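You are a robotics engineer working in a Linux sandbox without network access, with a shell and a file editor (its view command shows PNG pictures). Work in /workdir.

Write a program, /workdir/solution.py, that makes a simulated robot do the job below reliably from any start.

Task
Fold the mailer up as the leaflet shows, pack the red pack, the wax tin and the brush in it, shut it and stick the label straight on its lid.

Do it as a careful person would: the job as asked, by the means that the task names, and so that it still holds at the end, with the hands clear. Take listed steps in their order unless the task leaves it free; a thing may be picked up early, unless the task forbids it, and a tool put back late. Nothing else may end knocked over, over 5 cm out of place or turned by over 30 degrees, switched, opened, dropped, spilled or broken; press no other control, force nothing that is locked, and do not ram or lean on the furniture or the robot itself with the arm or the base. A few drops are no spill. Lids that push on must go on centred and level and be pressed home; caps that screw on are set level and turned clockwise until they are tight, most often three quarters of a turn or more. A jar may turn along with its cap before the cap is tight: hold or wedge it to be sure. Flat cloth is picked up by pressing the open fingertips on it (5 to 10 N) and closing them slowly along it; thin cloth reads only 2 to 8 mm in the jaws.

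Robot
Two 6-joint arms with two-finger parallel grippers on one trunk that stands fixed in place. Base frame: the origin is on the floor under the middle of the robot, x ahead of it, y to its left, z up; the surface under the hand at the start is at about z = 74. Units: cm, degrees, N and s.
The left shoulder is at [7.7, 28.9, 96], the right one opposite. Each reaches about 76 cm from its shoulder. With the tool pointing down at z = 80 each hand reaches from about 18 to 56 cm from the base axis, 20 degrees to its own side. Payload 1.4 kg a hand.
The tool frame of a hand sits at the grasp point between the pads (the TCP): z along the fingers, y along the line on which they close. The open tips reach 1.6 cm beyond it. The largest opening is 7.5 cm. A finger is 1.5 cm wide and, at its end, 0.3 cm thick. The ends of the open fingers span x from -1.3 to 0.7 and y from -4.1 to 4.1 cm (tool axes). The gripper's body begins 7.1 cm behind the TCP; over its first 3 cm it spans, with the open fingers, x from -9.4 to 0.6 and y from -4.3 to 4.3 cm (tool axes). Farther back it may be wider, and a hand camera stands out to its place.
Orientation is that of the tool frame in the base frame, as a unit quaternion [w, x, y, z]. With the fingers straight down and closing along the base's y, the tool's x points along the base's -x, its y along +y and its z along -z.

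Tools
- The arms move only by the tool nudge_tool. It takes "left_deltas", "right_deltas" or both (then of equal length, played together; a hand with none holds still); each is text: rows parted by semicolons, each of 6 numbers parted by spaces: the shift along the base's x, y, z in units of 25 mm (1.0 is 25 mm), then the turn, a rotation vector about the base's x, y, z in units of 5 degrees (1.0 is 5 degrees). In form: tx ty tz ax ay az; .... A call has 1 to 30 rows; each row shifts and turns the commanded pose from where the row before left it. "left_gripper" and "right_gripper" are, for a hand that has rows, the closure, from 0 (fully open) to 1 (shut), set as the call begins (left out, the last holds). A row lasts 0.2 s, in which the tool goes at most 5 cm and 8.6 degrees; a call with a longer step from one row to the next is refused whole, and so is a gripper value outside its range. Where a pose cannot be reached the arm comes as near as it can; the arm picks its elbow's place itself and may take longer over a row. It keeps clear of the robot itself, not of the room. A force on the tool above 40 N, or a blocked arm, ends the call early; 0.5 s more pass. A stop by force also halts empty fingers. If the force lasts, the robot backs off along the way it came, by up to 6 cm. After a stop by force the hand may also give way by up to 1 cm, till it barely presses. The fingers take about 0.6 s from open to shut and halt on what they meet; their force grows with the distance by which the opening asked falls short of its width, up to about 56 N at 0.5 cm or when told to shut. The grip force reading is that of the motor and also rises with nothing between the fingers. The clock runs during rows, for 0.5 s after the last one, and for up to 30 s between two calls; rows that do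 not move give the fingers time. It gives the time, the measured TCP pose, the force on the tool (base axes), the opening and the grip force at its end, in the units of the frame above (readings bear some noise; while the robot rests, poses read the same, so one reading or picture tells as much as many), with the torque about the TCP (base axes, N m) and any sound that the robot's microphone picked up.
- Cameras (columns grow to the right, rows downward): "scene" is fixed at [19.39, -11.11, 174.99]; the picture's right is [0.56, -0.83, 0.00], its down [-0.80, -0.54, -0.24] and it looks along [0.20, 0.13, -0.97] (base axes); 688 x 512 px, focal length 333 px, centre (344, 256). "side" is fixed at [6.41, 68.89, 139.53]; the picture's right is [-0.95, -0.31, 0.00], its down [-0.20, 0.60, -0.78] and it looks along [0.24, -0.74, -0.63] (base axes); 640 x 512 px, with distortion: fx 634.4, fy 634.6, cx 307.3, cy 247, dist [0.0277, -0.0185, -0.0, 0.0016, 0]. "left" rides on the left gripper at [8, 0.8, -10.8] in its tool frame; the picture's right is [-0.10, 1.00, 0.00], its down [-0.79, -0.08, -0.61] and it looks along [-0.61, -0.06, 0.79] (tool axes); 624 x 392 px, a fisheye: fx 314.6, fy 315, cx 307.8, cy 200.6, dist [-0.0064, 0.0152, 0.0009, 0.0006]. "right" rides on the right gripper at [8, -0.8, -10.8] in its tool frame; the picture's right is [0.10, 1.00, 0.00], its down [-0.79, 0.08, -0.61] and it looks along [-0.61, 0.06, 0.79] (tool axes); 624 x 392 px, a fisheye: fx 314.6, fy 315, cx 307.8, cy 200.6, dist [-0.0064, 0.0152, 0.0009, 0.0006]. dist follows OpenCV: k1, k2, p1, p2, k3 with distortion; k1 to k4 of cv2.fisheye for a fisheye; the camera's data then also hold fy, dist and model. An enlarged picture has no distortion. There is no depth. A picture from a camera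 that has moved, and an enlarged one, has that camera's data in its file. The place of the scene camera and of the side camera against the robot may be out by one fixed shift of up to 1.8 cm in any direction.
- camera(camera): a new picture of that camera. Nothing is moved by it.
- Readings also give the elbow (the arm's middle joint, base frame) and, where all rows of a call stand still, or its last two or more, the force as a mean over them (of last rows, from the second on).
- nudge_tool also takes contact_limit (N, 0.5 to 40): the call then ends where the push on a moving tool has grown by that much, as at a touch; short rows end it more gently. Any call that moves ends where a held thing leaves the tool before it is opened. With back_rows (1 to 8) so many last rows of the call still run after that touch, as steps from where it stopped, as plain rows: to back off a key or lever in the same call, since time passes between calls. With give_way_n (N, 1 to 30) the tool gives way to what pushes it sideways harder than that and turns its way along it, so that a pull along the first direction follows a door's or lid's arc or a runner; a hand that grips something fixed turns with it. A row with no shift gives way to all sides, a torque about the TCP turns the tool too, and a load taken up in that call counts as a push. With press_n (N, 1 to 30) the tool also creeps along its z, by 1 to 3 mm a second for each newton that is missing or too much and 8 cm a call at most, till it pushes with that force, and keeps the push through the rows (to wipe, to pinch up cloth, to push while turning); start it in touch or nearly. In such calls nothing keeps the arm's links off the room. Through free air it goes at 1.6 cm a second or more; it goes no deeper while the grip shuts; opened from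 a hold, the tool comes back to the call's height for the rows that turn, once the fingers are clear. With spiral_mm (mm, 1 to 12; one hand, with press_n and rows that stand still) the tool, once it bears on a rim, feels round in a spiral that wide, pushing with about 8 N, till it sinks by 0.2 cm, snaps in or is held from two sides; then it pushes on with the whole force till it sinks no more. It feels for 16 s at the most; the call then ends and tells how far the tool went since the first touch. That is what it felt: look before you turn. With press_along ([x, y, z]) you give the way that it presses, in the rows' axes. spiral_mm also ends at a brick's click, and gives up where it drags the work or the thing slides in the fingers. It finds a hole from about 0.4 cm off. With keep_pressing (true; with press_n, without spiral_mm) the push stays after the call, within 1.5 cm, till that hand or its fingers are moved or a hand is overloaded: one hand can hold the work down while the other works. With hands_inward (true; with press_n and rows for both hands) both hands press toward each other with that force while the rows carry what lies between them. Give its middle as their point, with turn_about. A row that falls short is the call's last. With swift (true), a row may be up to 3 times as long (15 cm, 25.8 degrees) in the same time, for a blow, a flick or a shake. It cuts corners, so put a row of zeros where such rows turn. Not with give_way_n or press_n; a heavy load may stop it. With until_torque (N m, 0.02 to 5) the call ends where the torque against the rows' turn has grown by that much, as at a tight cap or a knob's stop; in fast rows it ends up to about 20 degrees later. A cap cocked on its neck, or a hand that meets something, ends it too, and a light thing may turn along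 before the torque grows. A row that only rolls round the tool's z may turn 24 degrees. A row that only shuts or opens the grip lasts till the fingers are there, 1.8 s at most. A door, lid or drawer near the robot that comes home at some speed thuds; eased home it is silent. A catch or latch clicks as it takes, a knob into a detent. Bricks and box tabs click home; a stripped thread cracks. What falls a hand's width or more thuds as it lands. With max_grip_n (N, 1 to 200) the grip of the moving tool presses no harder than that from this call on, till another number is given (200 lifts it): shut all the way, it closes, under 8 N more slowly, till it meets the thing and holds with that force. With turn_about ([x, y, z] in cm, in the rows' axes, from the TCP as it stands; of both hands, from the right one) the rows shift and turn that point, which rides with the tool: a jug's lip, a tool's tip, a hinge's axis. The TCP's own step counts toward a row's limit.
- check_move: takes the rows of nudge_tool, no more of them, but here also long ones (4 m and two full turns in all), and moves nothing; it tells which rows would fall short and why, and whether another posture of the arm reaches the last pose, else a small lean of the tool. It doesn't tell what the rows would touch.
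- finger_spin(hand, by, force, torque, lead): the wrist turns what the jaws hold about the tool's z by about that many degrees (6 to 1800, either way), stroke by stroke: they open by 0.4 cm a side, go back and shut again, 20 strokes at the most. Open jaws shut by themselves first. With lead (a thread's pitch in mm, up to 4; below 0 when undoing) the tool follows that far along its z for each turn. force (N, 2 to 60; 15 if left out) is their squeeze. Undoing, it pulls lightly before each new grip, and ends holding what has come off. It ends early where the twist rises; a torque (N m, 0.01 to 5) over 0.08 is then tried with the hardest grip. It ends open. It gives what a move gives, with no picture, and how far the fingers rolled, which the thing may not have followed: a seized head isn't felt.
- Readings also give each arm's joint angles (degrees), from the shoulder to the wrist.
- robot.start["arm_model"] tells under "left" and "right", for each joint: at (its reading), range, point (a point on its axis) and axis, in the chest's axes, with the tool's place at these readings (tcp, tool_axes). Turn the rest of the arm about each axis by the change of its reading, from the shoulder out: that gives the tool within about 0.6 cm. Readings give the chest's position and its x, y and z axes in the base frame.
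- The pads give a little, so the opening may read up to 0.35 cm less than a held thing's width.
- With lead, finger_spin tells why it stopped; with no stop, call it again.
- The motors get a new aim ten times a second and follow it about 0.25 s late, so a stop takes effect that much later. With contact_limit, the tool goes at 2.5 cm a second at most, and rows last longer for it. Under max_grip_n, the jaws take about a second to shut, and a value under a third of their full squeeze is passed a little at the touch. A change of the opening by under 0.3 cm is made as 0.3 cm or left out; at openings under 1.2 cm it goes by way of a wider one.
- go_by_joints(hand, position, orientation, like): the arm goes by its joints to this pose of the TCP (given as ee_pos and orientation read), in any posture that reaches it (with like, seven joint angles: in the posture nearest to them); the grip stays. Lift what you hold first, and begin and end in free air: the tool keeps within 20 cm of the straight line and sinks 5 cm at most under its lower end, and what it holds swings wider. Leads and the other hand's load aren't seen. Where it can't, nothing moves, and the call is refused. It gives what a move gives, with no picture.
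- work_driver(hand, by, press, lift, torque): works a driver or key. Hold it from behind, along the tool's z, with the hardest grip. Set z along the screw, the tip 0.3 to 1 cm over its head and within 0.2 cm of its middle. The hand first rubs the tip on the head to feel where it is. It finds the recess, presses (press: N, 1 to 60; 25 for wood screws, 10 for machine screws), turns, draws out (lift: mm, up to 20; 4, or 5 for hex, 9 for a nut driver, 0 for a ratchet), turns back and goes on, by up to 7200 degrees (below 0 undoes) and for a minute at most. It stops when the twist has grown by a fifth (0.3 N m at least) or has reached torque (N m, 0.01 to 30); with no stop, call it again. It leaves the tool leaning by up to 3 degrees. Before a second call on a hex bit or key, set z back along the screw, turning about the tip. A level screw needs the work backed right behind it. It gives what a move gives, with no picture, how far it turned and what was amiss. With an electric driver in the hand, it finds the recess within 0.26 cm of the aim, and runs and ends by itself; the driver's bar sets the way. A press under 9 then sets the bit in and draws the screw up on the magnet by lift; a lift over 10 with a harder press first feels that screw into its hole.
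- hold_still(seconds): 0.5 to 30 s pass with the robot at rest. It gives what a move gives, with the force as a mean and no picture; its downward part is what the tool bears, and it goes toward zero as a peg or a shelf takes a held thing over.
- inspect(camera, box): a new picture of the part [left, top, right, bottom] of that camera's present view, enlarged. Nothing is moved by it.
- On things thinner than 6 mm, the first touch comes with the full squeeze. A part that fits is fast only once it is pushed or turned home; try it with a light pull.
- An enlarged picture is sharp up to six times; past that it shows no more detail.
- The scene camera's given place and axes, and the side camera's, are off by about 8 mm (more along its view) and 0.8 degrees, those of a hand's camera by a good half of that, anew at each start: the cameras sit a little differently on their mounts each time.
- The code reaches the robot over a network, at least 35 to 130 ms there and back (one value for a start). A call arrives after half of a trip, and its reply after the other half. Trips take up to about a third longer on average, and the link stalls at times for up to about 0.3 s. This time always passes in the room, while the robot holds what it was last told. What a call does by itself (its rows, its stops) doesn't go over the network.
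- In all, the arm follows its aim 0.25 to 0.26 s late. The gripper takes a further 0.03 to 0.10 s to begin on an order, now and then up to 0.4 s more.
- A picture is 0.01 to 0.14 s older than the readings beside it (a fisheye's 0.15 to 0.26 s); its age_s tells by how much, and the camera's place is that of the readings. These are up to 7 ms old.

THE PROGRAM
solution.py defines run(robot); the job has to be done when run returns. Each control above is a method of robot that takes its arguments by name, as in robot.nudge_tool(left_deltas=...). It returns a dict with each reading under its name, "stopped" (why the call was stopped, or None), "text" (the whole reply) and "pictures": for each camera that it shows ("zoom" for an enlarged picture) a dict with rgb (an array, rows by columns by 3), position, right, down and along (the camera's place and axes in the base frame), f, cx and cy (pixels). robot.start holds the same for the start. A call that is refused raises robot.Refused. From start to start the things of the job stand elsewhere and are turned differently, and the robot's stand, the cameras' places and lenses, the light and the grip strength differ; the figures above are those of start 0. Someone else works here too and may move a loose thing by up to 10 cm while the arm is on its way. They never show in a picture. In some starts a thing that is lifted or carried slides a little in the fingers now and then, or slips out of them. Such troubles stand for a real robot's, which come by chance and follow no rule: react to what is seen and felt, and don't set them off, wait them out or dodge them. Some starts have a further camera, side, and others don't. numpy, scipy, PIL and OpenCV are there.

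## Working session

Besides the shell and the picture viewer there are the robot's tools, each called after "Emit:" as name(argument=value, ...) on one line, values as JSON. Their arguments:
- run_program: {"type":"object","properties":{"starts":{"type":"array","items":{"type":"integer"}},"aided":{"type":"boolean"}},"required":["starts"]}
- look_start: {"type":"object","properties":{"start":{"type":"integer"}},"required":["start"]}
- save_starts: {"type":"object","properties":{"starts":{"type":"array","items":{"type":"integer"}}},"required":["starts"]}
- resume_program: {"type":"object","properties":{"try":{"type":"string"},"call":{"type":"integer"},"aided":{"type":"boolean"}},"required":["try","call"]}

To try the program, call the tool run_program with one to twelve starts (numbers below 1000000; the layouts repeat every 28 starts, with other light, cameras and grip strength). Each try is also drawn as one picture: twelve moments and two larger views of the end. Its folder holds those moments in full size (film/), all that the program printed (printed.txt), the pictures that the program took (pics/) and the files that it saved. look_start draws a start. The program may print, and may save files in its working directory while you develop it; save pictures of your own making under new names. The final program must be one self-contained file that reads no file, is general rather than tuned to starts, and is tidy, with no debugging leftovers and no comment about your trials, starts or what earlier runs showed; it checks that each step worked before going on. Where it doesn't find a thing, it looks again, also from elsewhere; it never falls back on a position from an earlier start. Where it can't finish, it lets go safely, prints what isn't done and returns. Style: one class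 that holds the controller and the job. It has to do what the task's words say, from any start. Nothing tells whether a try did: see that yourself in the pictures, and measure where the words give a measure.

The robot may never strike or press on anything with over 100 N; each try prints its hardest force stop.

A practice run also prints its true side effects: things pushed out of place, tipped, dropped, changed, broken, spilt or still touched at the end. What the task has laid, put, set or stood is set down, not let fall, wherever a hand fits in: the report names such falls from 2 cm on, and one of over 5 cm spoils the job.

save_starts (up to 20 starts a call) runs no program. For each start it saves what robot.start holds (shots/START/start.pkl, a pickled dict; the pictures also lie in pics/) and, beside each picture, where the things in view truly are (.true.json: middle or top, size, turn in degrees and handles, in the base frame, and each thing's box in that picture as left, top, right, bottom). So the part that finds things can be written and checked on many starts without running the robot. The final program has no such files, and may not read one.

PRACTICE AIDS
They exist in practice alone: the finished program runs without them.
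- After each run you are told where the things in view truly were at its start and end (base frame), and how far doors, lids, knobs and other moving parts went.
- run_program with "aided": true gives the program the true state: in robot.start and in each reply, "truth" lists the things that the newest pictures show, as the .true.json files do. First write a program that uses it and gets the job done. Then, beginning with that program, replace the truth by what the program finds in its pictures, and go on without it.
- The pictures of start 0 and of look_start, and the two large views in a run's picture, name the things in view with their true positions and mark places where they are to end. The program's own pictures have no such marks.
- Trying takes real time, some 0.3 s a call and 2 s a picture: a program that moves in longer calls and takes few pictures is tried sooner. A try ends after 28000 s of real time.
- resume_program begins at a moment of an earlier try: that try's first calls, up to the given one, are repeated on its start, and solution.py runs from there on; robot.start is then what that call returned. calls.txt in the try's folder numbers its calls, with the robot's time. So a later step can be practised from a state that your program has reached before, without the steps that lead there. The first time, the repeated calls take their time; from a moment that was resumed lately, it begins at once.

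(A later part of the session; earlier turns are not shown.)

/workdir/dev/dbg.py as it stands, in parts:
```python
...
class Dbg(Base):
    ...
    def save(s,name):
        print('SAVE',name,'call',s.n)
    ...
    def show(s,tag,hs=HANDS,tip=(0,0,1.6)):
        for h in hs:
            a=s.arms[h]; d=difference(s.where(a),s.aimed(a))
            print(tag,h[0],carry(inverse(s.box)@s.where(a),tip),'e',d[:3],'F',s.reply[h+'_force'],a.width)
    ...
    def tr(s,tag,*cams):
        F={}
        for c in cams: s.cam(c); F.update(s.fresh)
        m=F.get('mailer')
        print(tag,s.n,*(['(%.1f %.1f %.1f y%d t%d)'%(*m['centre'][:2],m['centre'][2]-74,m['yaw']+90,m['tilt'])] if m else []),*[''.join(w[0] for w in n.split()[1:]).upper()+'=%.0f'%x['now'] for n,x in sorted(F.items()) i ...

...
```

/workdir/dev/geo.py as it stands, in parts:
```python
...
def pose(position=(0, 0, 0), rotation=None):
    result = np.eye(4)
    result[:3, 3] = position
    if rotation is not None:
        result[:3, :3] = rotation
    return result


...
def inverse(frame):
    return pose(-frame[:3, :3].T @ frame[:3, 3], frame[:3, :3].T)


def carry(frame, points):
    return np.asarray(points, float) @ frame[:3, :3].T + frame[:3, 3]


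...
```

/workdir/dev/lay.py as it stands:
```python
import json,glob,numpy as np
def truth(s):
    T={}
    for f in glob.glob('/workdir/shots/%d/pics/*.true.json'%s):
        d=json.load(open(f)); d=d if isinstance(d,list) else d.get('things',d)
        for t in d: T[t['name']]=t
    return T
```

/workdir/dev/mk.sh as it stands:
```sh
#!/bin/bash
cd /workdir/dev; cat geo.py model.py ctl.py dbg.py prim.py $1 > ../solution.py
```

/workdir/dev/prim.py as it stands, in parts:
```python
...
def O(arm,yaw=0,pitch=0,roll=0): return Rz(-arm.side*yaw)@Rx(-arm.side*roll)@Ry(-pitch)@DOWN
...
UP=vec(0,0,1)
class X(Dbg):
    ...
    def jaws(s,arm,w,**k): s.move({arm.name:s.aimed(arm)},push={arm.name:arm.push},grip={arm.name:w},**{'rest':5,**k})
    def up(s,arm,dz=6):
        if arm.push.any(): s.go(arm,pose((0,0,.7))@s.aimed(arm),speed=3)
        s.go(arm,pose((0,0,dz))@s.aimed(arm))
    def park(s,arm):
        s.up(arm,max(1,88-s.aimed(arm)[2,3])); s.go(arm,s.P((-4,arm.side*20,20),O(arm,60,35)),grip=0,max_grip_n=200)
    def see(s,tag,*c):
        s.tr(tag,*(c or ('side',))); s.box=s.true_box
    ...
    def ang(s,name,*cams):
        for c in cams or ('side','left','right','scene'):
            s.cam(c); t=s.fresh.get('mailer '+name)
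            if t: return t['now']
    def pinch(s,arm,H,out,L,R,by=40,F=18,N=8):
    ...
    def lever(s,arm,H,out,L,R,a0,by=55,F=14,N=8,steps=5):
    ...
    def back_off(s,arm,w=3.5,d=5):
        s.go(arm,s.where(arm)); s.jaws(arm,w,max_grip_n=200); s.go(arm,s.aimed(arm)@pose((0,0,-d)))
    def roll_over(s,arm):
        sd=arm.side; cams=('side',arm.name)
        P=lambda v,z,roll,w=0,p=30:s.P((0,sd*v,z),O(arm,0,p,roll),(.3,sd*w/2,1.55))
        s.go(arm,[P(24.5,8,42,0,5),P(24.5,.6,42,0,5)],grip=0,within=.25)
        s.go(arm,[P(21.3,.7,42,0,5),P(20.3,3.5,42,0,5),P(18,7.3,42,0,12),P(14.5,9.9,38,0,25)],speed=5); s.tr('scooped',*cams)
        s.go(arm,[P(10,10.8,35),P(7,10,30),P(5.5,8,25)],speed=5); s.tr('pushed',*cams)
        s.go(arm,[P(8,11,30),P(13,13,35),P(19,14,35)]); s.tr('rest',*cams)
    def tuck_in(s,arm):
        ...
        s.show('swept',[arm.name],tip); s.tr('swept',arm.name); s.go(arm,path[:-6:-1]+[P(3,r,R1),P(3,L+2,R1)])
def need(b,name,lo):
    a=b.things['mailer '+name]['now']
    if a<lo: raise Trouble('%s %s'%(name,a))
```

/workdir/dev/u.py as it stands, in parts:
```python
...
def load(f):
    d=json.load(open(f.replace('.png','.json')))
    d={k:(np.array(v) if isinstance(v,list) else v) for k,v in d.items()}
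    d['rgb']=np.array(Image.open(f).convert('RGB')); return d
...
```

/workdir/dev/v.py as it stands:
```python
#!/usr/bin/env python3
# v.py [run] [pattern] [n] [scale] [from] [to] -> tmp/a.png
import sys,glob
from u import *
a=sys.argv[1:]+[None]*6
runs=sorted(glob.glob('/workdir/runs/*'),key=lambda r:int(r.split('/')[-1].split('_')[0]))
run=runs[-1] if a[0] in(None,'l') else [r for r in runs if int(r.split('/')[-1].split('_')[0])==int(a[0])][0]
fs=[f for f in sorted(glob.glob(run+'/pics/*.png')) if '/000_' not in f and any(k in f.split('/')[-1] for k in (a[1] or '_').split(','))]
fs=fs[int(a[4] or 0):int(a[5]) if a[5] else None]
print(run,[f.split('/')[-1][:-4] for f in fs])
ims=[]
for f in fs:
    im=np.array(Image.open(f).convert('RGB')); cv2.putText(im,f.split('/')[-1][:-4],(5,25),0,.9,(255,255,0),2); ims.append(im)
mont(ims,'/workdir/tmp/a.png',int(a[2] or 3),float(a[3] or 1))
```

Emit:
resume_program(try="039_start11", call=131, aided=true)

```text
start 11: the program ran to its end; ended at 627 s after 57 calls; force stops 0; side effects: none; picture: runs/053_start11/film.png
truly, at the start (base frame, cm): mailer middle [40.7, 4.3, 74.1], turned -89.0 degrees; red pack middle [36.5, -25.7, 74.8], turned -16.0 degrees; mailer inside top [41.1, 4.3, 74.3], turned -89.0 degrees; wax tin middle [55.3, -17.1, 74.8], turned 142.0 degrees; brush middle [45.2, -26.0, 74.9], turned 73.0 degrees; label middle [39.4, 39.2, 81.5], turned -87.0 degrees; mailer right inner wall middle [40.9, -15.6, 74.1], turned to 0.0 degrees (shut 90.0, open 0.0); mailer left front ear middle [31.9, 16.2, 74.1], turned to -0.0 degrees (shut 90.0, open 0.0); mailer front wall middle [31.9, 4.2, 74.1], turned to 0.0 degrees (shut 90.0, open 0.0); mailer right wall top middle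 [40.8, -12.2, 74.1], turned to 0.0 degrees (shut 90.0, open 0.0); mailer right outer wall middle [40.8, -8.7, 74.1], turned to -0.0 degrees (shut 90.0, open 0.0); mailer right front ear middle [32.1, -7.8, 74.1], turned to -0.0 degrees (shut 90.0, open 0.0); mailer left outer wall middle [40.5, 17.3, 74.1], turned to -0.0 degrees (shut 90.0, open 0.0); mailer left wall top middle [40.5, 20.8, 74.1], turned to 0.0 degrees (shut 90.0, open 0.0); mailer left inner wall middle [40.5, 24.2, 74.1], turned to 0.0 degrees (shut 90.0, open 0.0); mailer right back ear middle [49.5, -7.6, 74.1], turned to 0.0 degrees (shut 90.0, open 0.0)
truly, at the end (base frame, cm): mailer middle [37.1, 5.8, 74.2], turned -93.0 degrees; red pack middle [36.5, -25.7, 74.8], turned -16.0 degrees; mailer inside top [37.5, 5.8, 74.3], turned -93.0 degrees; wax tin middle [55.3, -17.1, 74.8], turned 142.0 degrees; brush middle [45.2, -26.0, 74.9], turned 73.0 degrees; label middle [39.4, 39.2, 81.5], turned -87.0 degrees; mailer front wall middle [31.1, 6.1, 77.3], turned to 82.9 degrees (shut 90.0, open 0.0); mailer right front ear middle [30.3, -5.8, 77.1], turned to -1.1 degrees (shut 90.0, open 0.0); mailer right outer wall middle [36.3, -7.2, 74.2], turned to 0.1 degrees (shut 90.0, open 0.0); mailer right wall top middle [36.1, -10.7, 74.2], turned to 0.0 degrees (shut 90.0, open 0.0); mailer right back ear middle [45.2, -4.6, 76.6], turned to 79.5 degrees (shut 90.0, open 0.0); mailer left front ear middle [31.7, 18.1, 77.1], turned to -1.1 degrees (shut 90.0, open 0.0); mailer back wall middle [45.9, 5.3, 74.2], turned to -0.0 degrees (shut 90.0, open 0.0); mailer right inner wall middle [35.9, -14.1, 74.2], turned to -0.0 degrees (shut 90.0, open 0.0); mailer left outer wall middle [37.8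, 18.8, 74.2], turned to 0.0 degrees (shut 90.0, open 0.0); mailer left back ear middle [46.3, 15.2, 76.6], turned to 79.9 degrees (shut 90.0, open 0.0)
truly, parts that move: mailer right inner wall turns from 90 (shut) to 0 (open) degrees: 0 at the start, 0 to 0 on the way, -0 at the end; mailer left front ear turns from 90 (shut) to 0 (open) degrees: -0 at the start, -6.4 to -0 on the way, -1.1 at the end; mailer front wall turns from 90 (shut) to 0 (open) degrees: 0 at the start, 0 to 139.2 on the way, 82.9 at the end; mailer right wall top turns from 90 (shut) to 0 (open) degrees: 0 at the start, 0 to 0 on the way, 0 at the end; mailer right outer wall turns from 90 (shut) to 0 (open) degrees: -0 at the start, -0 to 0.2 on the way, 0.1 at the end; mailer right front ear turns from 90 (shut) to 0 (open) degrees: -0 at the start, -6.4 to 0.3 on the way, -1.1 at the end; mailer left outer wall turns from 90 (shut) to 0 (open) degrees: -0 at the start, -0.4 to 0.4 on the way, 0 at the end; mailer left wall top turns from 90 (shut) to 0 (open) degrees: 0 at the start, 0 to 0.1 on the way, 0.1 at the end
 133 (37.5 6.0 0.2 y-2 t0) FW=81 RBE=80
0 80.8 235.9
30 80.8 235.9
60 80.8 235.9
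held 144 (38.1 6.1 0.1 y-2 t0) FW=137 LBE=80 LFE=-4 RFE=-4
rest 81.8 344.7
30 81.8 344.7
 151 (37.3 6.0 0.2 y-3 t0) FW=82 LFE=-1 RFE=-1
held 163 (38.0 5.9 0.1 y-3 t0) FW=137 LFE=-4 RFE=-4
rest 81.8 515.8
30 81.8 515.8
 170 (37.2 5.7 0.2 y-3 t0) FW=82 LFE=-1 RFE=-1
held 179 (38.0 5.9 0.1 y-3 t0) FW=139 LFE=-6 RFE=-6
rest 82.9 596.0
30 82.9 596.0
 186 (37.1 5.8 0.2 y-3 t0) FW=83 LFE=-1 RFE=-1
```

```bash
cd /workdir/dev; python3 - <<'E'
s=open('prim.py').read()
s=s.replace("def need(",'''    def fe(s,side): print(' FE BE',*[carry(inverse(s.true_box),s.things['mailer %s %s ear'%(side,n)]['centre']) for n in('front','back')])
    def both_ears(s,arm,p=30,u=.9):
        P=lambda u,z:s.P((u,arm.side*9.35,z),O(arm,0,p)); cams=('side',arm.name)
        s.go(arm,P(u-2,9),grip=3.5,max_grip_n=200,within=.25); s.go(arm,P(u,2.4),speed=6,within=.2)
        s.jaws(arm,0,max_grip_n=8,rest=8); s.tr('both %.2f'%arm.width,*cams); s.fe(arm.name)
        for z,F in((1.8,8),(1.3,12)):
            s.go(arm,P(u+.4,z),push=-UP*F,speed=3); s.tr('drag',*cams); s.fe(arm.name); s.show('',[arm.name])
        s.jaws(arm,0,max_grip_n=200)
def need(''')
open('prim.py','w').write(s)
E
cat > e1.py <<'E'
def go(robot):
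    b=X(robot,('044',245)); L,R=b.left,b.right; b.see('','right'); cams=('right','left'); sd=-1
    G=b.P((3.2,-9.2,2.9),O(R,0,33))
    b.go(R,G@pose((0,0,-7)),grip=3.5,within=.25); b.go(R,G,speed=6); b.jaws(R,0); b.go(R,G,push=-UP*6)
    b.back_off(L); b.see('over',*cams)
    b.both_ears(L); b.back_off(R); b.up(R,4); b.see('held',*cams); b.fe('left'); b.save('held')
    b.go(R,b.P((0,-22,13),O(R,0,20,30)))
    b.roll_over(R); b.see('','right'); b.save('creased'); b.tuck_in(R)
E
./mk.sh e1.py
```

```text
(no output)
```

Emit:
resume_program(try="044_start11", call=245, aided=true)

```text
start 11: the program ran to its end; ended at 530 s after 72 calls; force stops 0; side effects: so mailer left front ear is still touched; so mailer left back ear is still touched; so mailer right side is still touched; so mailer right inner is still touched; picture: runs/054_start11/film.png
truly, at the start (base frame, cm): mailer middle [40.7, 4.3, 74.1], turned -89.0 degrees; red pack middle [36.5, -25.7, 74.8], turned -16.0 degrees; mailer inside top [41.1, 4.3, 74.3], turned -89.0 degrees; wax tin middle [55.3, -17.1, 74.8], turned 142.0 degrees; brush middle [45.2, -26.0, 74.9], turned 73.0 degrees; label middle [39.4, 39.2, 81.5], turned -87.0 degrees; mailer right inner wall middle [40.9, -15.6, 74.1], turned to 0.0 degrees (shut 90.0, open 0.0); mailer left front ear middle [31.9, 16.2, 74.1], turned to -0.0 degrees (shut 90.0, open 0.0); mailer front wall middle [31.9, 4.2, 74.1], turned to 0.0 degrees (shut 90.0, open 0.0); mailer right wall top middle [40.8, -12.2, 74.1], turned to 0.0 degrees (shut 90.0, open 0.0); mailer right outer wall middle [40.8, -8.7, 74.1], turned to -0.0 degrees (shut 90.0, open 0.0); mailer right front ear middle [32.1, -7.8, 74.1], turned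 to -0.0 degrees (shut 90.0, open 0.0); mailer left outer wall middle [40.5, 17.3, 74.1], turned to -0.0 degrees (shut 90.0, open 0.0); mailer left wall top middle [40.5, 20.8, 74.1], turned to 0.0 degrees (shut 90.0, open 0.0); mailer left inner wall middle [40.5, 24.2, 74.1], turned to 0.0 degrees (shut 90.0, open 0.0); mailer right back ear middle [49.5, -7.6, 74.1], turned to 0.0 degrees (shut 90.0, open 0.0)
truly, at the end (base frame, cm): mailer middle [37.8, 6.1, 74.1], turned -96.0 degrees; red pack middle [36.5, -25.7, 74.8], turned -16.0 degrees; wax tin middle [55.3, -17.1, 74.8], turned 142.0 degrees; brush middle [45.2, -26.0, 74.9], turned 73.0 degrees; label middle [39.4, 39.2, 81.5], turned -87.0 degrees; mailer right inner wall middle [37.0, -1.7, 78.4], turned to 111.8 degrees (shut 90.0, open 0.0); mailer right outer wall middle [36.8, -3.7, 77.3], turned to 89.3 degrees (shut 90.0, open 0.0); mailer right wall top middle [36.8, -3.5, 80.7], turned to 37.0 degrees (shut 90.0, open 0.0); mailer left back ear middle [42.0, 15.0, 77.3], turned to 93.9 degrees (shut 90.0, open 0.0); mailer right back ear middle [40.1, -3.6, 77.3], turned to 91.1 degrees (shut 90.0, open 0.0); mailer left front ear middle [34.9, 15.7, 77.6], turned to 95.0 degrees (shut 90.0, open 0.0); mailer right front ear middle [33.0, -3.0, 77.6], turned to 89.3 degrees (shut 90.0, open 0.0); mailer left outer wall middle [39.1, 19.0, 74.2], turned to 0.1 degrees (shut 90.0, open 0.0); mailer left wall top middle [39.5, 22.5, 74.2], turned to 0.1 degrees (shut 90.0, open 0.0); mailer right lid wing middle [42.9, -5.5, 86.0], turned to -1.4 degrees (shut 90.0, open 0.0); mailer back wall middle [43.5, 5.5, 77.3], turned to 87.6 degrees (shut 90.0, open 0.0)
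truly, parts that move: mailer right inner wall turns from 90 (shut) to 0 (open) degrees: 0 at the start, 0 to 118.3 on the way, 111.8 at the end; mailer left front ear turns from 90 (shut) to 0 (open) degrees: -0 at the start, -0 to 95.9 on the way, 95 at the end; mailer front wall turns from 90 (shut) to 0 (open) degrees: 0 at the start, 0 to 77.6 on the way, 76.7 at the end; mailer right wall top turns from 90 (shut) to 0 (open) degrees: 0 at the start, 0 to 43.6 on the way, 37 at the end; mailer right outer wall turns from 90 (shut) to 0 (open) degrees: -0 at the start, -0 to 90.4 on the way, 89.3 at the end; mailer right front ear turns from 90 (shut) to 0 (open) degrees: -0 at the start, -0 to 93.5 on the way, 89.3 at the end; mailer left outer wall turns from 90 (shut) to 0 (open) degrees: -0 at the start, -0 to 0.2 on the way, 0.1 at the end; mailer left wall top turns from 90 (shut) to 0 (open) degrees: 0 at the start, 0 to 0.1 on the way, 0.1 at the end
 246 (36.8 5.8 0.2 y-2 t0) BW=86 FW=78 LBE=80 LFE=94
TIGHT 250
TIGHT 252
over 255 (37.1 5.8 0.1 y-3 t0) LBE=82 RBE=90 RFE=94
both 0.27 265 (37.1 5.8 0.1 y-3 t0) LBE=91 LFE=92
 FE BE [-4.   9.5  3.7] [3.31 9.49 3.3 ]
drag 268 (37.7 6.0 0.1 y-6 t0) LBE=96 LFE=96 RBE=87 RLW=-2
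 FE BE [-3.89  9.24  3.7 ] [3.35 9.3  3.3 ]
 l [1.95 9.12 2.1 ] e [ 0.81 -0.28  0.46] F [-6.0, 2.3, 15.5] 0.28
drag 271 (37.8 6.0 0.1 y-6 t0) LBE=94 LFE=94
 FE BE [-4.    9.33  3.7 ] [3.24 9.39 3.3 ]
 l [1.88 9.3  0.94] e [ 0.76 -0.1  -0.19] F [-0.5, -0.3, 12.8] 0.28
held 278 (37.8 6.0 0.2 y-5 t0)
 FE BE [-3.83  9.3   3.7 ] [3.4  9.33 3.3 ]
SAVE held call 278
TIGHT 281
scooped 284 (37.7 6.1 0.1 y-6 t0) RIW=35 ROW=45 RWT=9
pushed 287 (37.7 6.1 0.1 y-6 t0) RBE=91 RIW=47 ROW=90 RWT=31
TIGHT 287
rest 290 (37.7 6.1 0.1 y-6 t0) BW=87 RIW=22
 291 (37.7 6.1 0.1 y-6 t0)
SAVE creased call 291
TIGHT 291
TIGHT 295
over 298 (37.8 6.1 0.1 y-6 t0) RIW=64 RWT=33
 299 (37.8 6.1 0.1 y-6 t0)
down 302 (37.8 6.1 0.1 y-6 t0) RIW=82 RWT=37
w3.93 305 (37.8 6.1 0.1 y-6 t0) RIW=99
w2.93 308 (37.8 6.1 0.1 y-6 t0) RFE=91 RIW=114 RWT=35
w2.27 311 (37.8 6.1 0.1 y-6 t0) RFE=90 RIW=118 RWT=39
w1.90 314 (37.8 6.1 0.1 y-6 t0) RWT=44
open 317 (37.8 6.1 0.1 y-6 t0) RIW=112 RWT=37
```

```bash
cd /workdir/dev; python3 v.py 54 left 2 1 1 5
```

```text
/workdir/runs/054_start11 ['319_left', '322_left', '325_left', '332_left']
```

View /workdir/tmp/a.png

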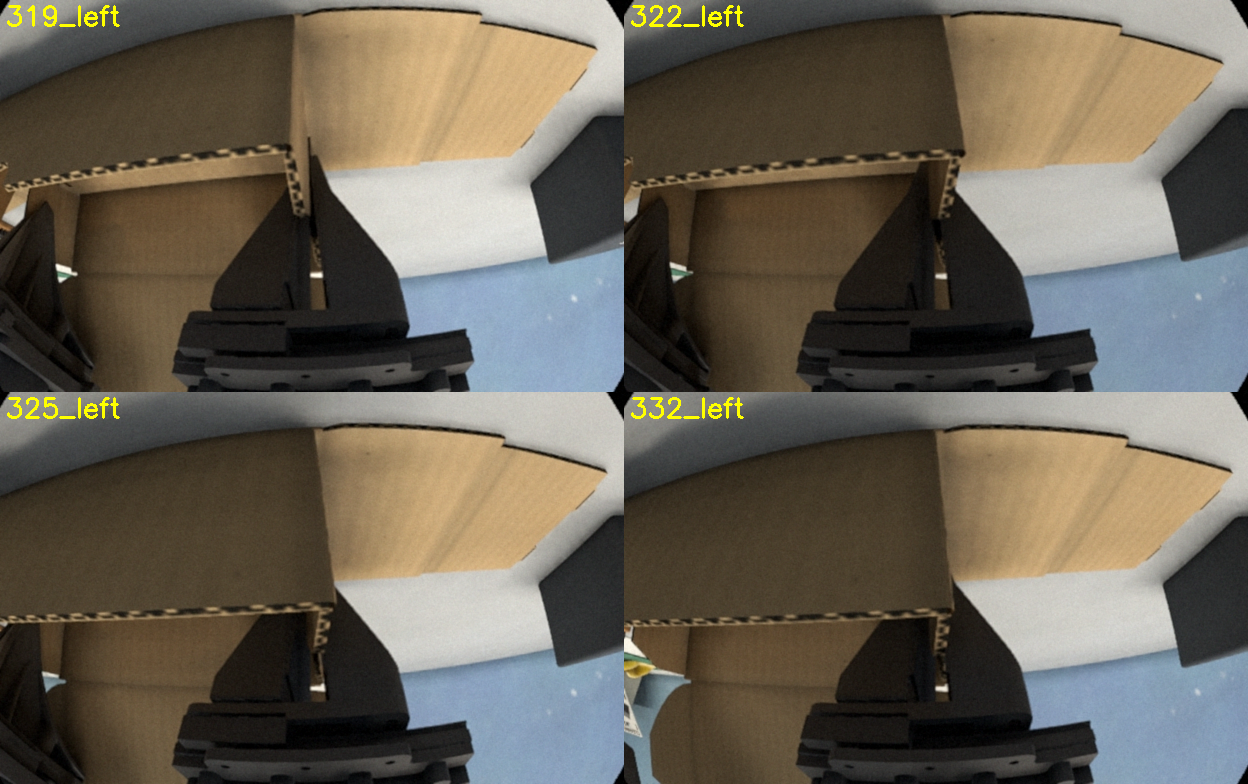

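```bash
cd /workdir/dev; for r in 023 030 037 040 042 043 044; do echo == $r; awk '/^def go\(robot\)/{f=1} f' ../runs/$r*/solution.py; done; python3 lay.py 2>/dev/null | head -5; python3 - <<'E'
import json
for s in (3,12):
    d=json.load(open('/workdir/shots/%d/pics/000_scene.true.json'%s))
    d=d if isinstance(d,list) else d.get('things',d)
    print([(t['name'],t['centre'],t.get('yaw')) for t in d if t['name'] in('mailer','label','brush','wax tin','red pack')])
E
```

```text
== 023
def go(robot):
    b=X(robot); b.box=b.true_box; L,R=b.left,b.right; k=.53
    for a,o in((L,R),(R,L)):
        s=a.side; b.park(o); b.up(a,1+5*(s<0)); n=a.name+' back ear'
        b.pinch(a,(8,s*9.5,0),(0,s,0),5.15,O(a,0,10)); a0=b.ang(n,a.name); b.box=b.true_box
        b.go(a,b.P((8,s*15,7),O(a,0,25,25)))
        b.hold(o,(3,-s*7),O(o,20,20,15))
        a1=min(170,84/k); b.sweep(a,(8.5,s*9.5,0),(0,s,0),5.15,O(a,0,25,30),O(a,0,25,5),a0,a1); a1=b.things['mailer '+n]['now']
        k=b.ang(n,a.name)/a1; print(n,a0,a1,k*a1,k); b.box=b.true_box
    b.save('ears')
    b.go(R,b.P((-8,-6,12),O(R,90,5)))
    b.up(L,8); b.park(L)
    b.pinch(R,(-5.65,-5,0),(-1,0,0),6.25,O(R,90,8)); a0=b.ang('front wall'); b.box=b.true_box
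    b.go(R,b.P((-10,-6,8),O(R,90,25)))
    b.hold(L,(4,5),O(L,70,35,0))
    b.sweep(R,(-5.65,-6,0),(-1,0,0),6.25,O(R,90,30,-8),O(R,90,30,0),a0,min(170,88/k),w=4); b.see('front %s'%a0); b.save('front')
== 030
def go(robot):
    b=X(robot,('023',49)); L,R=b.left,b.right
    b.up(R,6); b.park(L); b.go(R,b.P((-8,-5,8),O(R,90,0)))
    for i in range(3):
        ok=b.pinch(R,(-5.65,-6.5,0),(-1,0,0),6.25,O(R,90,18),by=38); b.see('front','right')
        if ok: break
    b.hold(L,(-1.5,6),O(L,70,35,0),12)
    b.sweep(R,(-5.65,-6,0),(-1,0,0),6.25,O(R,90,30,-12),O(R,90,30,0),14,100,w=4); b.see('front','right')
    b.up(L,2); b.hold(L,(3.5,6),O(L,70,35,0),3)
    b.sweep(R,(-5.65,-6,0),(-1,0,0),6.25,O(R,90,30,-8),O(R,90,30,0),48,176,w=4); b.see('front','right'); b.save('front')
    b.air_ear(R); b.see('ear','right'); b.save('rear')
    b.up(L,9); b.hold(R,(0,-3),O(R,70,35,0),10)
    b.air_ear(L); b.see('ear','left','side'); b.save('lear')
== 037
def go(robot):
    b=X(robot,('036',95)); L,R=b.left,b.right; b.see('','right')
    for i in range(5):
        a=b.things['mailer front wall']['now']
        if a>84: break
        b.lever(R,(-5.65,-6.5,0),(-1,0,0),6.25,O(R,90,25),a); b.see('rest','right')
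== 040
def go(robot):
    b=X(robot,('039',131)); L,R=b.left,b.right; b.see('','right')
    b.go(R,b.P((-9,-11,11),O(R,90,40))); b.hold_front(L)
    b.air_ear(R); b.see('ear','right'); b.save('rear'); need(b,'right front ear',60)
    b.let_go(L); b.go(L,b.P((-9,11,12),O(L,90,40))); b.hold_front(R,3.5)
    b.air_ear(L); b.see('ear','left','side'); b.save('lear'); need(b,'left front ear',60)
    b.let_go(R); b.park(L); b.go(R,b.P((-2,-20,12),O(R,0,20))); b.see('','right','side')
    for i in range(3):
        ok=b.pinch(R,(0,-16.8,0),(0,-1,0),6.0,O(R,0,20),by=45); b.see('inner','right')
        if ok: break
    b.save('pinched'); b.park(R); b.go(L,b.P((4,10,12),O(L,0,12))); b.raise_back(L)
== 042
def go(robot):
    b=X(robot,('041',199)); L,R=b.left,b.right; b.see('','right')
    b.go(L,b.box@about(vec(5.65,0,.15),(0,-9,0))@inverse(b.box)@b.aimed(L),push=-UP*3); b.robot.hold_still(seconds=6)
    b.back_off(L); b.see('rest','side','scene')
    b.raise_back(L,b.things['mailer back wall']['now'],92,52); b.see('','right'); b.save('held')
    b.roll_over(R)
== 043
def go(robot):
    b=X(robot,('040',186)); L,R=b.left,b.right; b.see('','right')
    b.go(R,b.P((4,-10,12),O(R,0,20))); b.raise_back(R,0,48,52,80,82); b.see('','right')
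    b.go(L,b.P((0,12,14),O(L,0,20)))
    b.raise_back(L,48,90,47,then=lambda:(b.back_off(R,3,4),b.park(R))); b.see('','right'); b.save('held')
    b.roll_over(R)
== 044
def go(robot):
    b=X(robot,('040',186)); L,R=b.left,b.right; b.see('','right'); b.park(R)
    for A,B in ((L,R),(R,L)):
        b.hold(B,(3,B.side*3),O(B,60,30),13); b.go(A,b.P((8,A.side*13,10),O(A,0,20,5))); b.flatten(A,(8,A.side*9.5,0),(0,A.side,0),5.15,O(A,0,20,5)); b.park(A); b.park(B); b.see('',A.name)
    b.go(R,b.P((4,-10,12),O(R,0,20))); b.raise_back(R,0,48,52,90,88); b.see('','right')
    b.go(L,b.P((0,12,14),O(L,0,20)))
    b.raise_back(L,48,90,47,90,78,then=lambda:(b.back_off(R,3,4),b.park(R))); b.see('','right'); b.save('held')
    b.roll_over(R); b.see('','right'); b.save('creased'); b.tuck_in(R)
[('mailer', [42.1, 8.6, 74.2], -94.0), ('red pack', [34.1, -25.9, 74.8], -70.0), ('wax tin', [60.7, -16.7, 74.8], -27.0), ('brush', [45.8, -23.2, 74.9], 109.0), ('label', [43.4, 37.8, 81.5], -65.0)]
[('mailer', [35.5, -0.6, 74.1], -96.0), ('red pack', [53.3, -36.0, 74.8], 87.0), ('wax tin', [35.0, -30.6, 74.8], 83.0), ('brush', [65.3, -17.8, 74.9], 82.0), ('label', [54.4, 34.5, 81.5], -73.0)]
```

```bash
cd /workdir/dev; cat > e1.py <<'E'
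def go(robot):
    b=X(robot); b.box=b.true_box; L,R=b.left,b.right
    a,o=R,L; s=a.side; b.park(o); n=a.name+' back ear'
    for i in range(3):
        ok=b.pinch(a,(8,s*9.5,0),(0,s,0),5.15,O(a,0,10)); a0=b.ang(n,a.name); b.box=b.true_box; print(a0)
        if ok: break
    for i in range(2):
        b.lever(a,(8,s*9.5,0),(0,s,0),5.15,O(a,0,25),a0); a0=b.ang(n,a.name); b.box=b.true_box; print(a0)
E
./mk.sh e1.py
```

```text
(no output)
```

Emit:
run_program(starts=[3,12], aided=true)

```text
start 3: the program ran to its end; ended at 21 s after 7 calls; force stops 0; side effects: so mailer right back ear is still touched; picture: runs/055_start3/film.png
truly, at the start (base frame, cm): mailer middle [42.1, 8.6, 74.2], turned -94.0 degrees; red pack middle [34.1, -25.9, 74.8], turned -70.0 degrees; mailer inside top [42.5, 8.6, 74.3], turned -94.0 degrees; wax tin middle [60.7, -16.7, 74.8], turned -27.0 degrees; brush middle [45.8, -23.2, 74.9], turned 109.0 degrees; label middle [43.4, 37.8, 81.5], turned -65.0 degrees; mailer front wall middle [33.3, 9.3, 74.2], turned to 0.0 degrees (shut 90.0, open 0.0); mailer left front ear middle [34.3, 21.2, 74.2], turned to -0.0 degrees (shut 90.0, open 0.0); mailer right inner wall middle [40.6, -11.2, 74.2], turned to 0.0 degrees (shut 90.0, open 0.0); mailer right front ear middle [32.5, -2.7, 74.2], turned to -0.0 degrees (shut 90.0, open 0.0); mailer right wall top middle [40.8, -7.8, 74.2], turned to 0.0 degrees (shut 90.0, open 0.0); mailer right outer wall middle [41.1, -4.3, 74.2], turned to -0.0 degrees (shut 90.0, open 0.0); mailer left outer wall middle [43.1, 21.6, 74.2], turned to -0.0 degrees (shut 90.0, open 0.0); mailer left wall top middle [43.3, 25.1, 74.2], turned to 0.0 degrees (shut 90.0, open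 0.0); mailer left inner wall middle [43.6, 28.5, 74.2], turned to 0.0 degrees (shut 90.0, open 0.0); mailer right back ear middle [49.8, -4.0, 74.1], turned to 0.0 degrees (shut 90.0, open 0.0)
truly, at the end (base frame, cm): mailer middle [42.0, 8.0, 74.2], turned -94.0 degrees; red pack middle [34.1, -25.9, 74.8], turned -70.0 degrees; mailer inside top [42.4, 8.0, 74.3], turned -94.0 degrees; wax tin middle [60.7, -16.7, 74.8], turned -27.0 degrees; brush middle [45.8, -23.2, 74.9], turned 109.0 degrees; label middle [43.4, 37.8, 81.5], turned -65.0 degrees; mailer right back ear middle [49.7, -4.6, 74.1], turned to -0.0 degrees (shut 90.0, open 0.0); mailer right outer wall middle [41.0, -4.9, 74.2], turned to 0.0 degrees (shut 90.0, open 0.0); mailer right wall top middle [40.7, -8.4, 74.2], turned to -0.0 degrees (shut 90.0, open 0.0); mailer right lid wing middle [58.6, -4.3, 74.2], turned to 0.0 degrees (shut 90.0, open 0.0); mailer right inner wall middle [40.5, -11.8, 74.2], turned to -0.0 degrees (shut 90.0, open 0.0); mailer back wall middle [50.8, 7.3, 74.1], turned to -0.0 degrees (shut 90.0, open 0.0); mailer lid middle [59.4, 6.7, 74.2], turned to 0.0 degrees (shut 90.0, open 0.0); mailer right front ear middle [32.4, -3.3, 74.2], turned to 0.0 degrees (shut 90.0, open 0.0); mailer front wall middle [33.3, 8.7, 74.2], turned to -0.0 degrees (shut 90.0, open 0.0); mailer left inner wall middle [43.6, 27.9, 74.2], turned to 0.0 degrees (shut 90.0, open 0.0)
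truly, parts that move: mailer front wall turns from 90 (shut) to 0 (open) degrees: 0 at the start, 0 to 0 on the way, -0 at the end; mailer left front ear turns from 90 (shut) to 0 (open) degrees: -0 at the start, -0 to -0 on the way, -0 at the end; mailer right inner wall turns from 90 (shut) to 0 (open) degrees: 0 at the start, 0 to 0 on the way, -0 at the end; mailer right front ear turns from 90 (shut) to 0 (open) degrees: -0 at the start, -0 to -0 on the way, 0 at the end; mailer right wall top turns from 90 (shut) to 0 (open) degrees: 0 at the start, 0 to 0 on the way, -0 at the end; mailer right outer wall turns from 90 (shut) to 0 (open) degrees: -0 at the start, -0 to -0 on the way, 0 at the end; mailer left outer wall turns from 90 (shut) to 0 (open) degrees: -0 at the start, -0 to -0 on the way, -0 at the end; mailer left wall top turns from 90 (shut) to 0 (open) degrees: 0 at the start, 0 to 0 on the way, 0 at the end
TROUBLE Trouble('the right arm cannot reach [49. -4. 76.] [ 35.  78.  29.  73. 109.  38.]') [('go', 556), ('pinch', 450), ('go', 462)] ok=b.pinch(a,(8,s*9.5,0),(0,s,0),5.15,O(a,0,10)); a0=b.ang(n,a.name); b.box=b.true_box; pr

start 12: the program ran to its end; ended at 73 s after 43 calls; force stops 0; side effects: none; picture: runs/055_start12/film.png
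truly, at the start (base frame, cm): mailer middle [35.5, -0.6, 74.1], turned -96.0 degrees; red pack middle [53.3, -36.0, 74.8], turned 87.0 degrees; mailer inside top [35.8, -0.6, 74.3], turned -96.0 degrees; wax tin middle [35.0, -30.6, 74.8], turned 83.0 degrees; brush middle [65.3, -17.8, 74.9], turned 82.0 degrees; label middle [54.4, 34.5, 81.5], turned -73.0 degrees; mailer front wall middle [26.7, 0.4, 74.1], turned to -0.0 degrees (shut 90.0, open 0.0); mailer left front ear middle [28.2, 12.3, 74.1], turned to -0.0 degrees (shut 90.0, open 0.0); mailer right inner wall middle [33.2, -20.4, 74.1], turned to 0.0 degrees (shut 90.0, open 0.0); mailer right wall top middle [33.6, -17.0, 74.1], turned to 0.0 degrees (shut 90.0, open 0.0); mailer left outer wall middle [36.9, 12.4, 74.1], turned to -0.0 degrees (shut 90.0, open 0.0); mailer right outer wall middle [34.0, -13.5, 74.1], turned to -0.0 degrees (shut 90.0, open 0.0); mailer left wall top middle [37.3, 15.8, 74.1], turned to 0.0 degrees (shut 90.0, open 0.0); mailer right front ear middle [25.5, -11.5, 74.1], turned to -0.0 degrees (shut 90.0, open 0.0); mailer right back ear middle [42.7, -13.5, 74.1], turned to 0.0 degrees (shut 90.0, open 0.0); mailer left inner wall middle [37.7, 19.2, 74.1], turned to 0.0 degrees (shut 90.0, open 0.0)
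truly, at the end (base frame, cm): mailer middle [35.0, 0.0, 74.2], turned -92.0 degrees; red pack middle [53.3, -36.0, 74.8], turned 87.0 degrees; mailer inside top [35.4, 0.0, 74.3], turned -92.0 degrees; wax tin middle [35.0, -30.6, 74.8], turned 83.0 degrees; brush middle [65.3, -17.8, 74.9], turned 82.0 degrees; label middle [54.4, 34.5, 81.5], turned -73.0 degrees; mailer right back ear middle [43.3, -10.1, 76.6], turned to 81.2 degrees (shut 90.0, open 0.0); mailer right outer wall middle [34.6, -13.0, 74.2], turned to 0.0 degrees (shut 90.0, open 0.0); mailer right wall top middle [34.5, -16.5, 74.2], turned to -0.0 degrees (shut 90.0, open 0.0); mailer right lid wing middle [52.1, -11.6, 74.2], turned to 0.1 degrees (shut 90.0, open 0.0); mailer back wall middle [43.8, -0.3, 74.2], turned to -0.0 degrees (shut 90.0, open 0.0); mailer right inner wall middle [34.4, -19.9, 74.2], turned to -0.0 degrees (shut 90.0, open 0.0); mailer lid middle [52.4, -0.5, 74.2], turned to 0.0 degrees (shut 90.0, open 0.0); mailer right front ear middle [25.9, -11.8, 74.2], turned to 0.0 degrees (shut 90.0, open 0.0); mailer left inner wall middle [35.5, 19.9, 74.2], turned to 0.0 degrees (shut 90.0, open 0.0); mailer front wall middle [26.2, 0.2, 74.1], turned to -0.0 degrees (shut 90.0, open 0.0)
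truly, parts that move: mailer front wall turns from 90 (shut) to 0 (open) degrees: -0 at the start, -0 to -0 on the way, -0 at the end; mailer left front ear turns from 90 (shut) to 0 (open) degrees: -0 at the start, -0 to -0 on the way, -0 at the end; mailer right inner wall turns from 90 (shut) to 0 (open) degrees: 0 at the start, 0 to 0 on the way, -0 at the end; mailer right wall top turns from 90 (shut) to 0 (open) degrees: 0 at the start, 0 to 0 on the way, -0 at the end; mailer left outer wall turns from 90 (shut) to 0 (open) degrees: -0 at the start, -0 to -0 on the way, -0 at the end; mailer right outer wall turns from 90 (shut) to 0 (open) degrees: -0 at the start, -0 to 0.1 on the way, 0 at the end; mailer left wall top turns from 90 (shut) to 0 (open) degrees: 0 at the start, 0 to 0 on the way, -0 at the end; mailer right front ear turns from 90 (shut) to 0 (open) degrees: -0 at the start, -0 to -0 on the way, 0 at the end
pinch zo -0.10 zi 0.16 w4.47 w4.47 9 (35.1 -1.2 0.2 y-5 t0) RBE=40
13.2
lever 50 w 6.7 6.3 5.7 4.8 4.8 4.8 24 (35.0 -0.7 0.2 y-4 t0) RBE=69
34.6
lever 50 w 6.2 4.9 3.6 2.2 1.1 0.7 39 (35.0 -0.2 0.2 y-2 t0) RBE=152
81.2
```

```bash
cd /workdir/dev; python3 - <<'E'
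s=open('prim.py').read()
s=s.replace("s.go(arm,P(u+.4,z),push=-UP*F,speed=3); s.tr('drag'","s.go(arm,P(u,z),push=-UP*F,speed=3); s.tr('drag'").replace("for z,F in((1.8,8),(1.3,12)):","for z,F in((1.9,5),(1.4,8),(1.1,10)):")
open('prim.py','w').write(s)
E
cat > e1.py <<'E'
def go(robot):
    b=X(robot,('054',255)); L,R=b.left,b.right; b.see('','right'); cams=('right','left'); sd=-1
    for u in (.5,0,-.5,-1):
        b.both_ears(L,38,u)
        if b.ang('front wall')>84 or carry(inverse(b.true_box),b.things['mailer left front ear']['centre'])[0]>-3.5: break
        b.back_off(L); b.see('',*cams)
    b.back_off(R); b.up(R,4); b.see('held',*cams); b.fe('left'); b.save('held')
    b.go(R,b.P((0,-22,13),O(R,0,20,30)))
    b.roll_over(R); b.see('','right'); b.save('creased'); b.tuck_in(R)
E
./mk.sh e1.py
```

```text
(no output)
```

Emit:
resume_program(try="054_start11", call=255, aided=true)

```text
start 11: the program ran to its end; ended at 485 s after 25 calls; force stops 0; side effects: so mailer left front ear is still touched; so mailer right back ear is still touched; so mailer left back ear is still touched; so mailer lid is still touched; picture: runs/056_start11/film.png
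truly, at the start (base frame, cm): mailer middle [40.7, 4.3, 74.1], turned -89.0 degrees; red pack middle [36.5, -25.7, 74.8], turned -16.0 degrees; mailer inside top [41.1, 4.3, 74.3], turned -89.0 degrees; wax tin middle [55.3, -17.1, 74.8], turned 142.0 degrees; brush middle [45.2, -26.0, 74.9], turned 73.0 degrees; label middle [39.4, 39.2, 81.5], turned -87.0 degrees; mailer right inner wall middle [40.9, -15.6, 74.1], turned to 0.0 degrees (shut 90.0, open 0.0); mailer left front ear middle [31.9, 16.2, 74.1], turned to -0.0 degrees (shut 90.0, open 0.0); mailer front wall middle [31.9, 4.2, 74.1], turned to 0.0 degrees (shut 90.0, open 0.0); mailer right wall top middle [40.8, -12.2, 74.1], turned to 0.0 degrees (shut 90.0, open 0.0); mailer right outer wall middle [40.8, -8.7, 74.1], turned to -0.0 degrees (shut 90.0, open 0.0); mailer right front ear middle [32.1, -7.8, 74.1], turned to -0.0 degrees (shut 90.0, open 0.0); mailer left outer wall middle [40.5, 17.3, 74.1], turned to -0.0 degrees (shut 90.0, open 0.0); mailer left wall top middle [40.5, 20.8, 74.1], turned to 0.0 degrees (shut 90.0, open 0.0); mailer left inner wall middle [40.5, 24.2, 74.1], turned to 0.0 degrees (shut 90.0, open 0.0); mailer right back ear middle [49.5, -7.6, 74.1], turned to 0.0 degrees (shut 90.0, open 0.0)
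truly, at the end (base frame, cm): mailer middle [37.1, 5.8, 74.1], turned -93.0 degrees; red pack middle [36.5, -25.7, 74.8], turned -16.0 degrees; mailer inside top [37.5, 5.8, 74.3], turned -93.0 degrees; wax tin middle [55.3, -17.1, 74.8], turned 142.0 degrees; brush middle [45.2, -26.0, 74.9], turned 73.0 degrees; label middle [39.4, 39.2, 81.5], turned -87.0 degrees; mailer right back ear middle [40.0, -3.8, 77.3], turned to 89.9 degrees (shut 90.0, open 0.0); mailer left front ear middle [34.3, 15.4, 77.3], turned to 91.1 degrees (shut 90.0, open 0.0); mailer left back ear middle [40.9, 15.1, 77.3], turned to 91.0 degrees (shut 90.0, open 0.0); mailer left outer wall middle [37.7, 18.8, 74.2], turned to 0.1 degrees (shut 90.0, open 0.0); mailer right front ear middle [33.4, -3.3, 77.3], turned to 93.5 degrees (shut 90.0, open 0.0); mailer right outer wall middle [36.5, -7.1, 74.2], turned to 0.1 degrees (shut 90.0, open 0.0); mailer left wall top middle [37.9, 22.3, 74.2], turned to 0.1 degrees (shut 90.0, open 0.0); mailer right wall top middle [36.3, -10.6, 74.2], turned to 0.0 degrees (shut 90.0, open 0.0); mailer right lid wing middle [43.3, -5.5, 85.9], turned to -0.0 degrees (shut 90.0, open 0.0); mailer back wall middle [43.0, 5.5, 77.3], turned to 85.8 degrees (shut 90.0, open 0.0)
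truly, parts that move: mailer right inner wall turns from 90 (shut) to 0 (open) degrees: 0 at the start, 0 to 17.7 on the way, 17.7 at the end; mailer left front ear turns from 90 (shut) to 0 (open) degrees: -0 at the start, -0 to 94.3 on the way, 91.1 at the end; mailer front wall turns from 90 (shut) to 0 (open) degrees: 0 at the start, 0 to 77.6 on the way, 77.6 at the end; mailer right wall top turns from 90 (shut) to 0 (open) degrees: 0 at the start, 0 to 0 on the way, 0 at the end; mailer right outer wall turns from 90 (shut) to 0 (open) degrees: -0 at the start, -0 to 0.2 on the way, 0.1 at the end; mailer right front ear turns from 90 (shut) to 0 (open) degrees: -0 at the start, -0 to 93.5 on the way, 93.5 at the end; mailer left outer wall turns from 90 (shut) to 0 (open) degrees: -0 at the start, -0 to 0.2 on the way, 0.1 at the end; mailer left wall top turns from 90 (shut) to 0 (open) degrees: 0 at the start, 0 to 0.1 on the way, 0.1 at the end
 256 (37.1 5.8 0.1 y-3 t0) LBE=82 LFE=94 RBE=90 RFE=94
TIGHT 259
both 0.27 266 (37.1 5.8 0.1 y-3 t0) BW=86 LBE=89 LFE=89
 FE BE [-3.91  9.61  3.7 ] [3.3  9.59 3.3 ]
TIGHT 266
drag 269 (37.1 5.8 0.1 y-3 t0) LBE=91 LFE=91
 FE BE [-3.8   9.51  3.6 ] [3.31 9.49 3.3 ]
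 l [0.38 9.44 1.94] e [0.05 0.09 0.23] F [-5.9, 1.1, 15.9] 0.29
TIGHT 269
drag 272 (37.1 5.8 0.1 y-3 t0)
 FE BE [-3.5   9.43  3.4 ] [3.31 9.49 3.3 ]
 l [0.53 9.4  1.22] e [0.2  0.04 0.01] F [-3.2, -0.1, 13.9] 0.29
TIGHT 272
drag 275 (37.1 5.8 0.1 y-3 t0)
 FE BE [-3.3   9.44  3.3 ] [3.31 9.49 3.3 ]
 l [0.58 9.45 0.83] e [ 0.24  0.08 -0.08] F [-0.9, -0.4, 14.2] 0.29
TROUBLE TypeError("'>' not supported between instances of 'NoneType' and 'int'") [('go', 556)] if b.ang('front wall')>84 or carry(inverse(b.true_box),b.things['mailer left front ear']['
```

```bash
cd /workdir/dev; cat > e1.py <<'E'
def go(robot):
    b=X(robot,('056',276)); L,R=b.left,b.right; b.see('','right'); cams=('right','left'); sd=-1
    b.back_off(R); b.up(R,4); b.see('held',*cams); b.fe('left'); b.save('held')
    b.go(R,b.P((0,-22,13),O(R,0,20,30)))
    b.roll_over(R); b.see('','right'); b.save('creased'); b.tuck_in(R)
    b.jaws(R,0,rest=8); b.tr('full %.2f'%R.width,*cams); print(b.reply['text'][:150])
    b.jaws(R,4); b.tr('open','right','left')
E
./mk.sh e1.py
```

```text
(no output)
```

Emit:
resume_program(try="056_start11", call=276, aided=true)

```text
start 11: the program ran to its end; ended at 534 s after 50 calls; force stops 0; side effects: so mailer left front ear is still touched; so mailer left back ear is still touched; so mailer right inner is still touched; picture: runs/057_start11/film.png
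truly, at the start (base frame, cm): mailer middle [40.7, 4.3, 74.1], turned -89.0 degrees; red pack middle [36.5, -25.7, 74.8], turned -16.0 degrees; mailer inside top [41.1, 4.3, 74.3], turned -89.0 degrees; wax tin middle [55.3, -17.1, 74.8], turned 142.0 degrees; brush middle [45.2, -26.0, 74.9], turned 73.0 degrees; label middle [39.4, 39.2, 81.5], turned -87.0 degrees; mailer right inner wall middle [40.9, -15.6, 74.1], turned to 0.0 degrees (shut 90.0, open 0.0); mailer left front ear middle [31.9, 16.2, 74.1], turned to -0.0 degrees (shut 90.0, open 0.0); mailer front wall middle [31.9, 4.2, 74.1], turned to 0.0 degrees (shut 90.0, open 0.0); mailer right wall top middle [40.8, -12.2, 74.1], turned to 0.0 degrees (shut 90.0, open 0.0); mailer right outer wall middle [40.8, -8.7, 74.1], turned to -0.0 degrees (shut 90.0, open 0.0); mailer right front ear middle [32.1, -7.8, 74.1], turned to -0.0 degrees (shut 90.0, open 0.0); mailer left outer wall middle [40.5, 17.3, 74.1], turned to -0.0 degrees (shut 90.0, open 0.0); mailer left wall top middle [40.5, 20.8, 74.1], turned to 0.0 degrees (shut 90.0, open 0.0); mailer left inner wall middle [40.5, 24.2, 74.1], turned to 0.0 degrees (shut 90.0, open 0.0); mailer right back ear middle [49.5, -7.6, 74.1], turned to 0.0 degrees (shut 90.0, open 0.0)
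truly, at the end (base frame, cm): mailer middle [37.2, 5.9, 74.1], turned -93.0 degrees; red pack middle [36.5, -25.7, 74.8], turned -16.0 degrees; mailer inside top [37.6, 5.9, 74.3], turned -93.0 degrees; wax tin middle [55.3, -17.1, 74.8], turned 142.0 degrees; brush middle [45.2, -26.0, 74.9], turned 73.0 degrees; label middle [39.4, 39.2, 81.5], turned -87.0 degrees; mailer right inner wall middle [36.8, -1.7, 77.9], turned to 61.1 degrees (shut 90.0, open 0.0); mailer right outer wall middle [36.7, -4.0, 77.3], turned to 88.2 degrees (shut 90.0, open 0.0); mailer right wall top middle [36.7, -3.8, 80.5], turned to 86.7 degrees (shut 90.0, open 0.0); mailer left front ear middle [34.3, 15.5, 77.3], turned to 91.1 degrees (shut 90.0, open 0.0); mailer right front ear middle [33.4, -3.5, 77.3], turned to 89.5 degrees (shut 90.0, open 0.0); mailer right back ear middle [40.1, -3.8, 77.3], turned to 89.3 degrees (shut 90.0, open 0.0); mailer left back ear middle [41.0, 15.2, 77.3], turned to 91.0 degrees (shut 90.0, open 0.0); mailer left outer wall middle [37.8, 18.9, 74.2], turned to 0.1 degrees (shut 90.0, open 0.0); mailer left wall top middle [37.9, 22.4, 74.2], turned to 0.1 degrees (shut 90.0, open 0.0); mailer right lid wing middle [43.2, -5.4, 85.9], turned to -0.0 degrees (shut 90.0, open 0.0)
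truly, parts that move: mailer right inner wall turns from 90 (shut) to 0 (open) degrees: 0 at the start, 0 to 74.2 on the way, 61.1 at the end; mailer left front ear turns from 90 (shut) to 0 (open) degrees: -0 at the start, -0 to 93.8 on the way, 91.1 at the end; mailer front wall turns from 90 (shut) to 0 (open) degrees: 0 at the start, 0 to 87.6 on the way, 87.6 at the end; mailer right wall top turns from 90 (shut) to 0 (open) degrees: 0 at the start, 0 to 97.8 on the way, 86.7 at the end; mailer right outer wall turns from 90 (shut) to 0 (open) degrees: -0 at the start, -0 to 90.5 on the way, 88.2 at the end; mailer right front ear turns from 90 (shut) to 0 (open) degrees: -0 at the start, -0 to 93.5 on the way, 89.5 at the end; mailer left outer wall turns from 90 (shut) to 0 (open) degrees: -0 at the start, -0 to 0.1 on the way, 0.1 at the end; mailer left wall top turns from 90 (shut) to 0 (open) degrees: 0 at the start, 0 to 0.1 on the way, 0.1 at the end
 277 (37.1 5.8 0.1 y-3 t0) BW=86 LBE=91 LFE=91 RBE=90 RFE=94
held 283 (37.1 5.8 0.1 y-3 t0) FW=88
 FE BE [-3.3   9.44  3.3 ] [3.31 9.49 3.3 ]
SAVE held call 283
TIGHT 286
scooped 289 (37.1 5.8 0.1 y-3 t0) RIW=36 ROW=46 RWT=10
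pushed 292 (37.1 5.8 0.1 y-3 t0) RBE=92 RIW=47 ROW=90 RWT=33
TIGHT 292
rest 295 (37.1 5.8 0.1 y-3 t0) RIW=22 RWT=14
 296 (37.1 5.8 0.1 y-3 t0)
SAVE creased call 296
TIGHT 296
TIGHT 298
over 301 (37.1 5.8 0.1 y-3 t0) RIW=47 RWT=48
 302 (37.1 5.8 0.1 y-3 t0)
down 305 (37.1 5.8 0.1 y-3 t0) RWT=72
w3.93 308 (37.1 5.9 0.1 y-3 t0) RWT=86
w2.91 311 (37.1 5.9 0.1 y-3 t0) RIW=51 RWT=98
w2.17 314 (37.1 5.9 0.1 y-3 t0) RIW=63
w1.93 317 (37.1 5.9 0.1 y-3 t0) RFE=92 RIW=72 RWT=91
open 320 (37.1 5.9 0.1 y-3 t0) RBE=89 RFE=89 RIW=64 ROW=89
full 1.85 323 (37.2 5.9 0.2 y-3 t0) RIW=74 RWT=89
time_s: 531.2
left_ee_pos: [37.17, 15.55, 75.85]
left_orientation: [0.321, 0.01, 0.947, -0.003]
left_force: [-1.3, -0.6, 13.0]
left_mean force: [-0.68
open 326 (37.2 5.9 0.1 y-3 t0) RIW=61 RWT=87
```

```bash
cd /workdir/dev; cat > e1.py <<'E'
def go(robot):
    b=X(robot,('057',317)); L,R=b.left,b.right; b.see('','right'); cams=('right',); sd=-1
    P=lambda v,z,roll,w=1,p=32:b.P((0,sd*v,z),O(R,0,p,roll),(.3,sd*w/2,1.55))
    for r in (4,8,12,16,8,0,-5):
        b.go(R,P(10,2,r),rest=4); b.tr('r%d w%.2f'%(r,R.width),*cams)
    b.go(R,P(10,2,0)); b.jaws(R,0,max_grip_n=200); b.tr('full %.2f'%R.width,*cams)
    b.jaws(R,4); b.tr('open','right','left')
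E
./mk.sh e1.py
```

```text
(no output)
```

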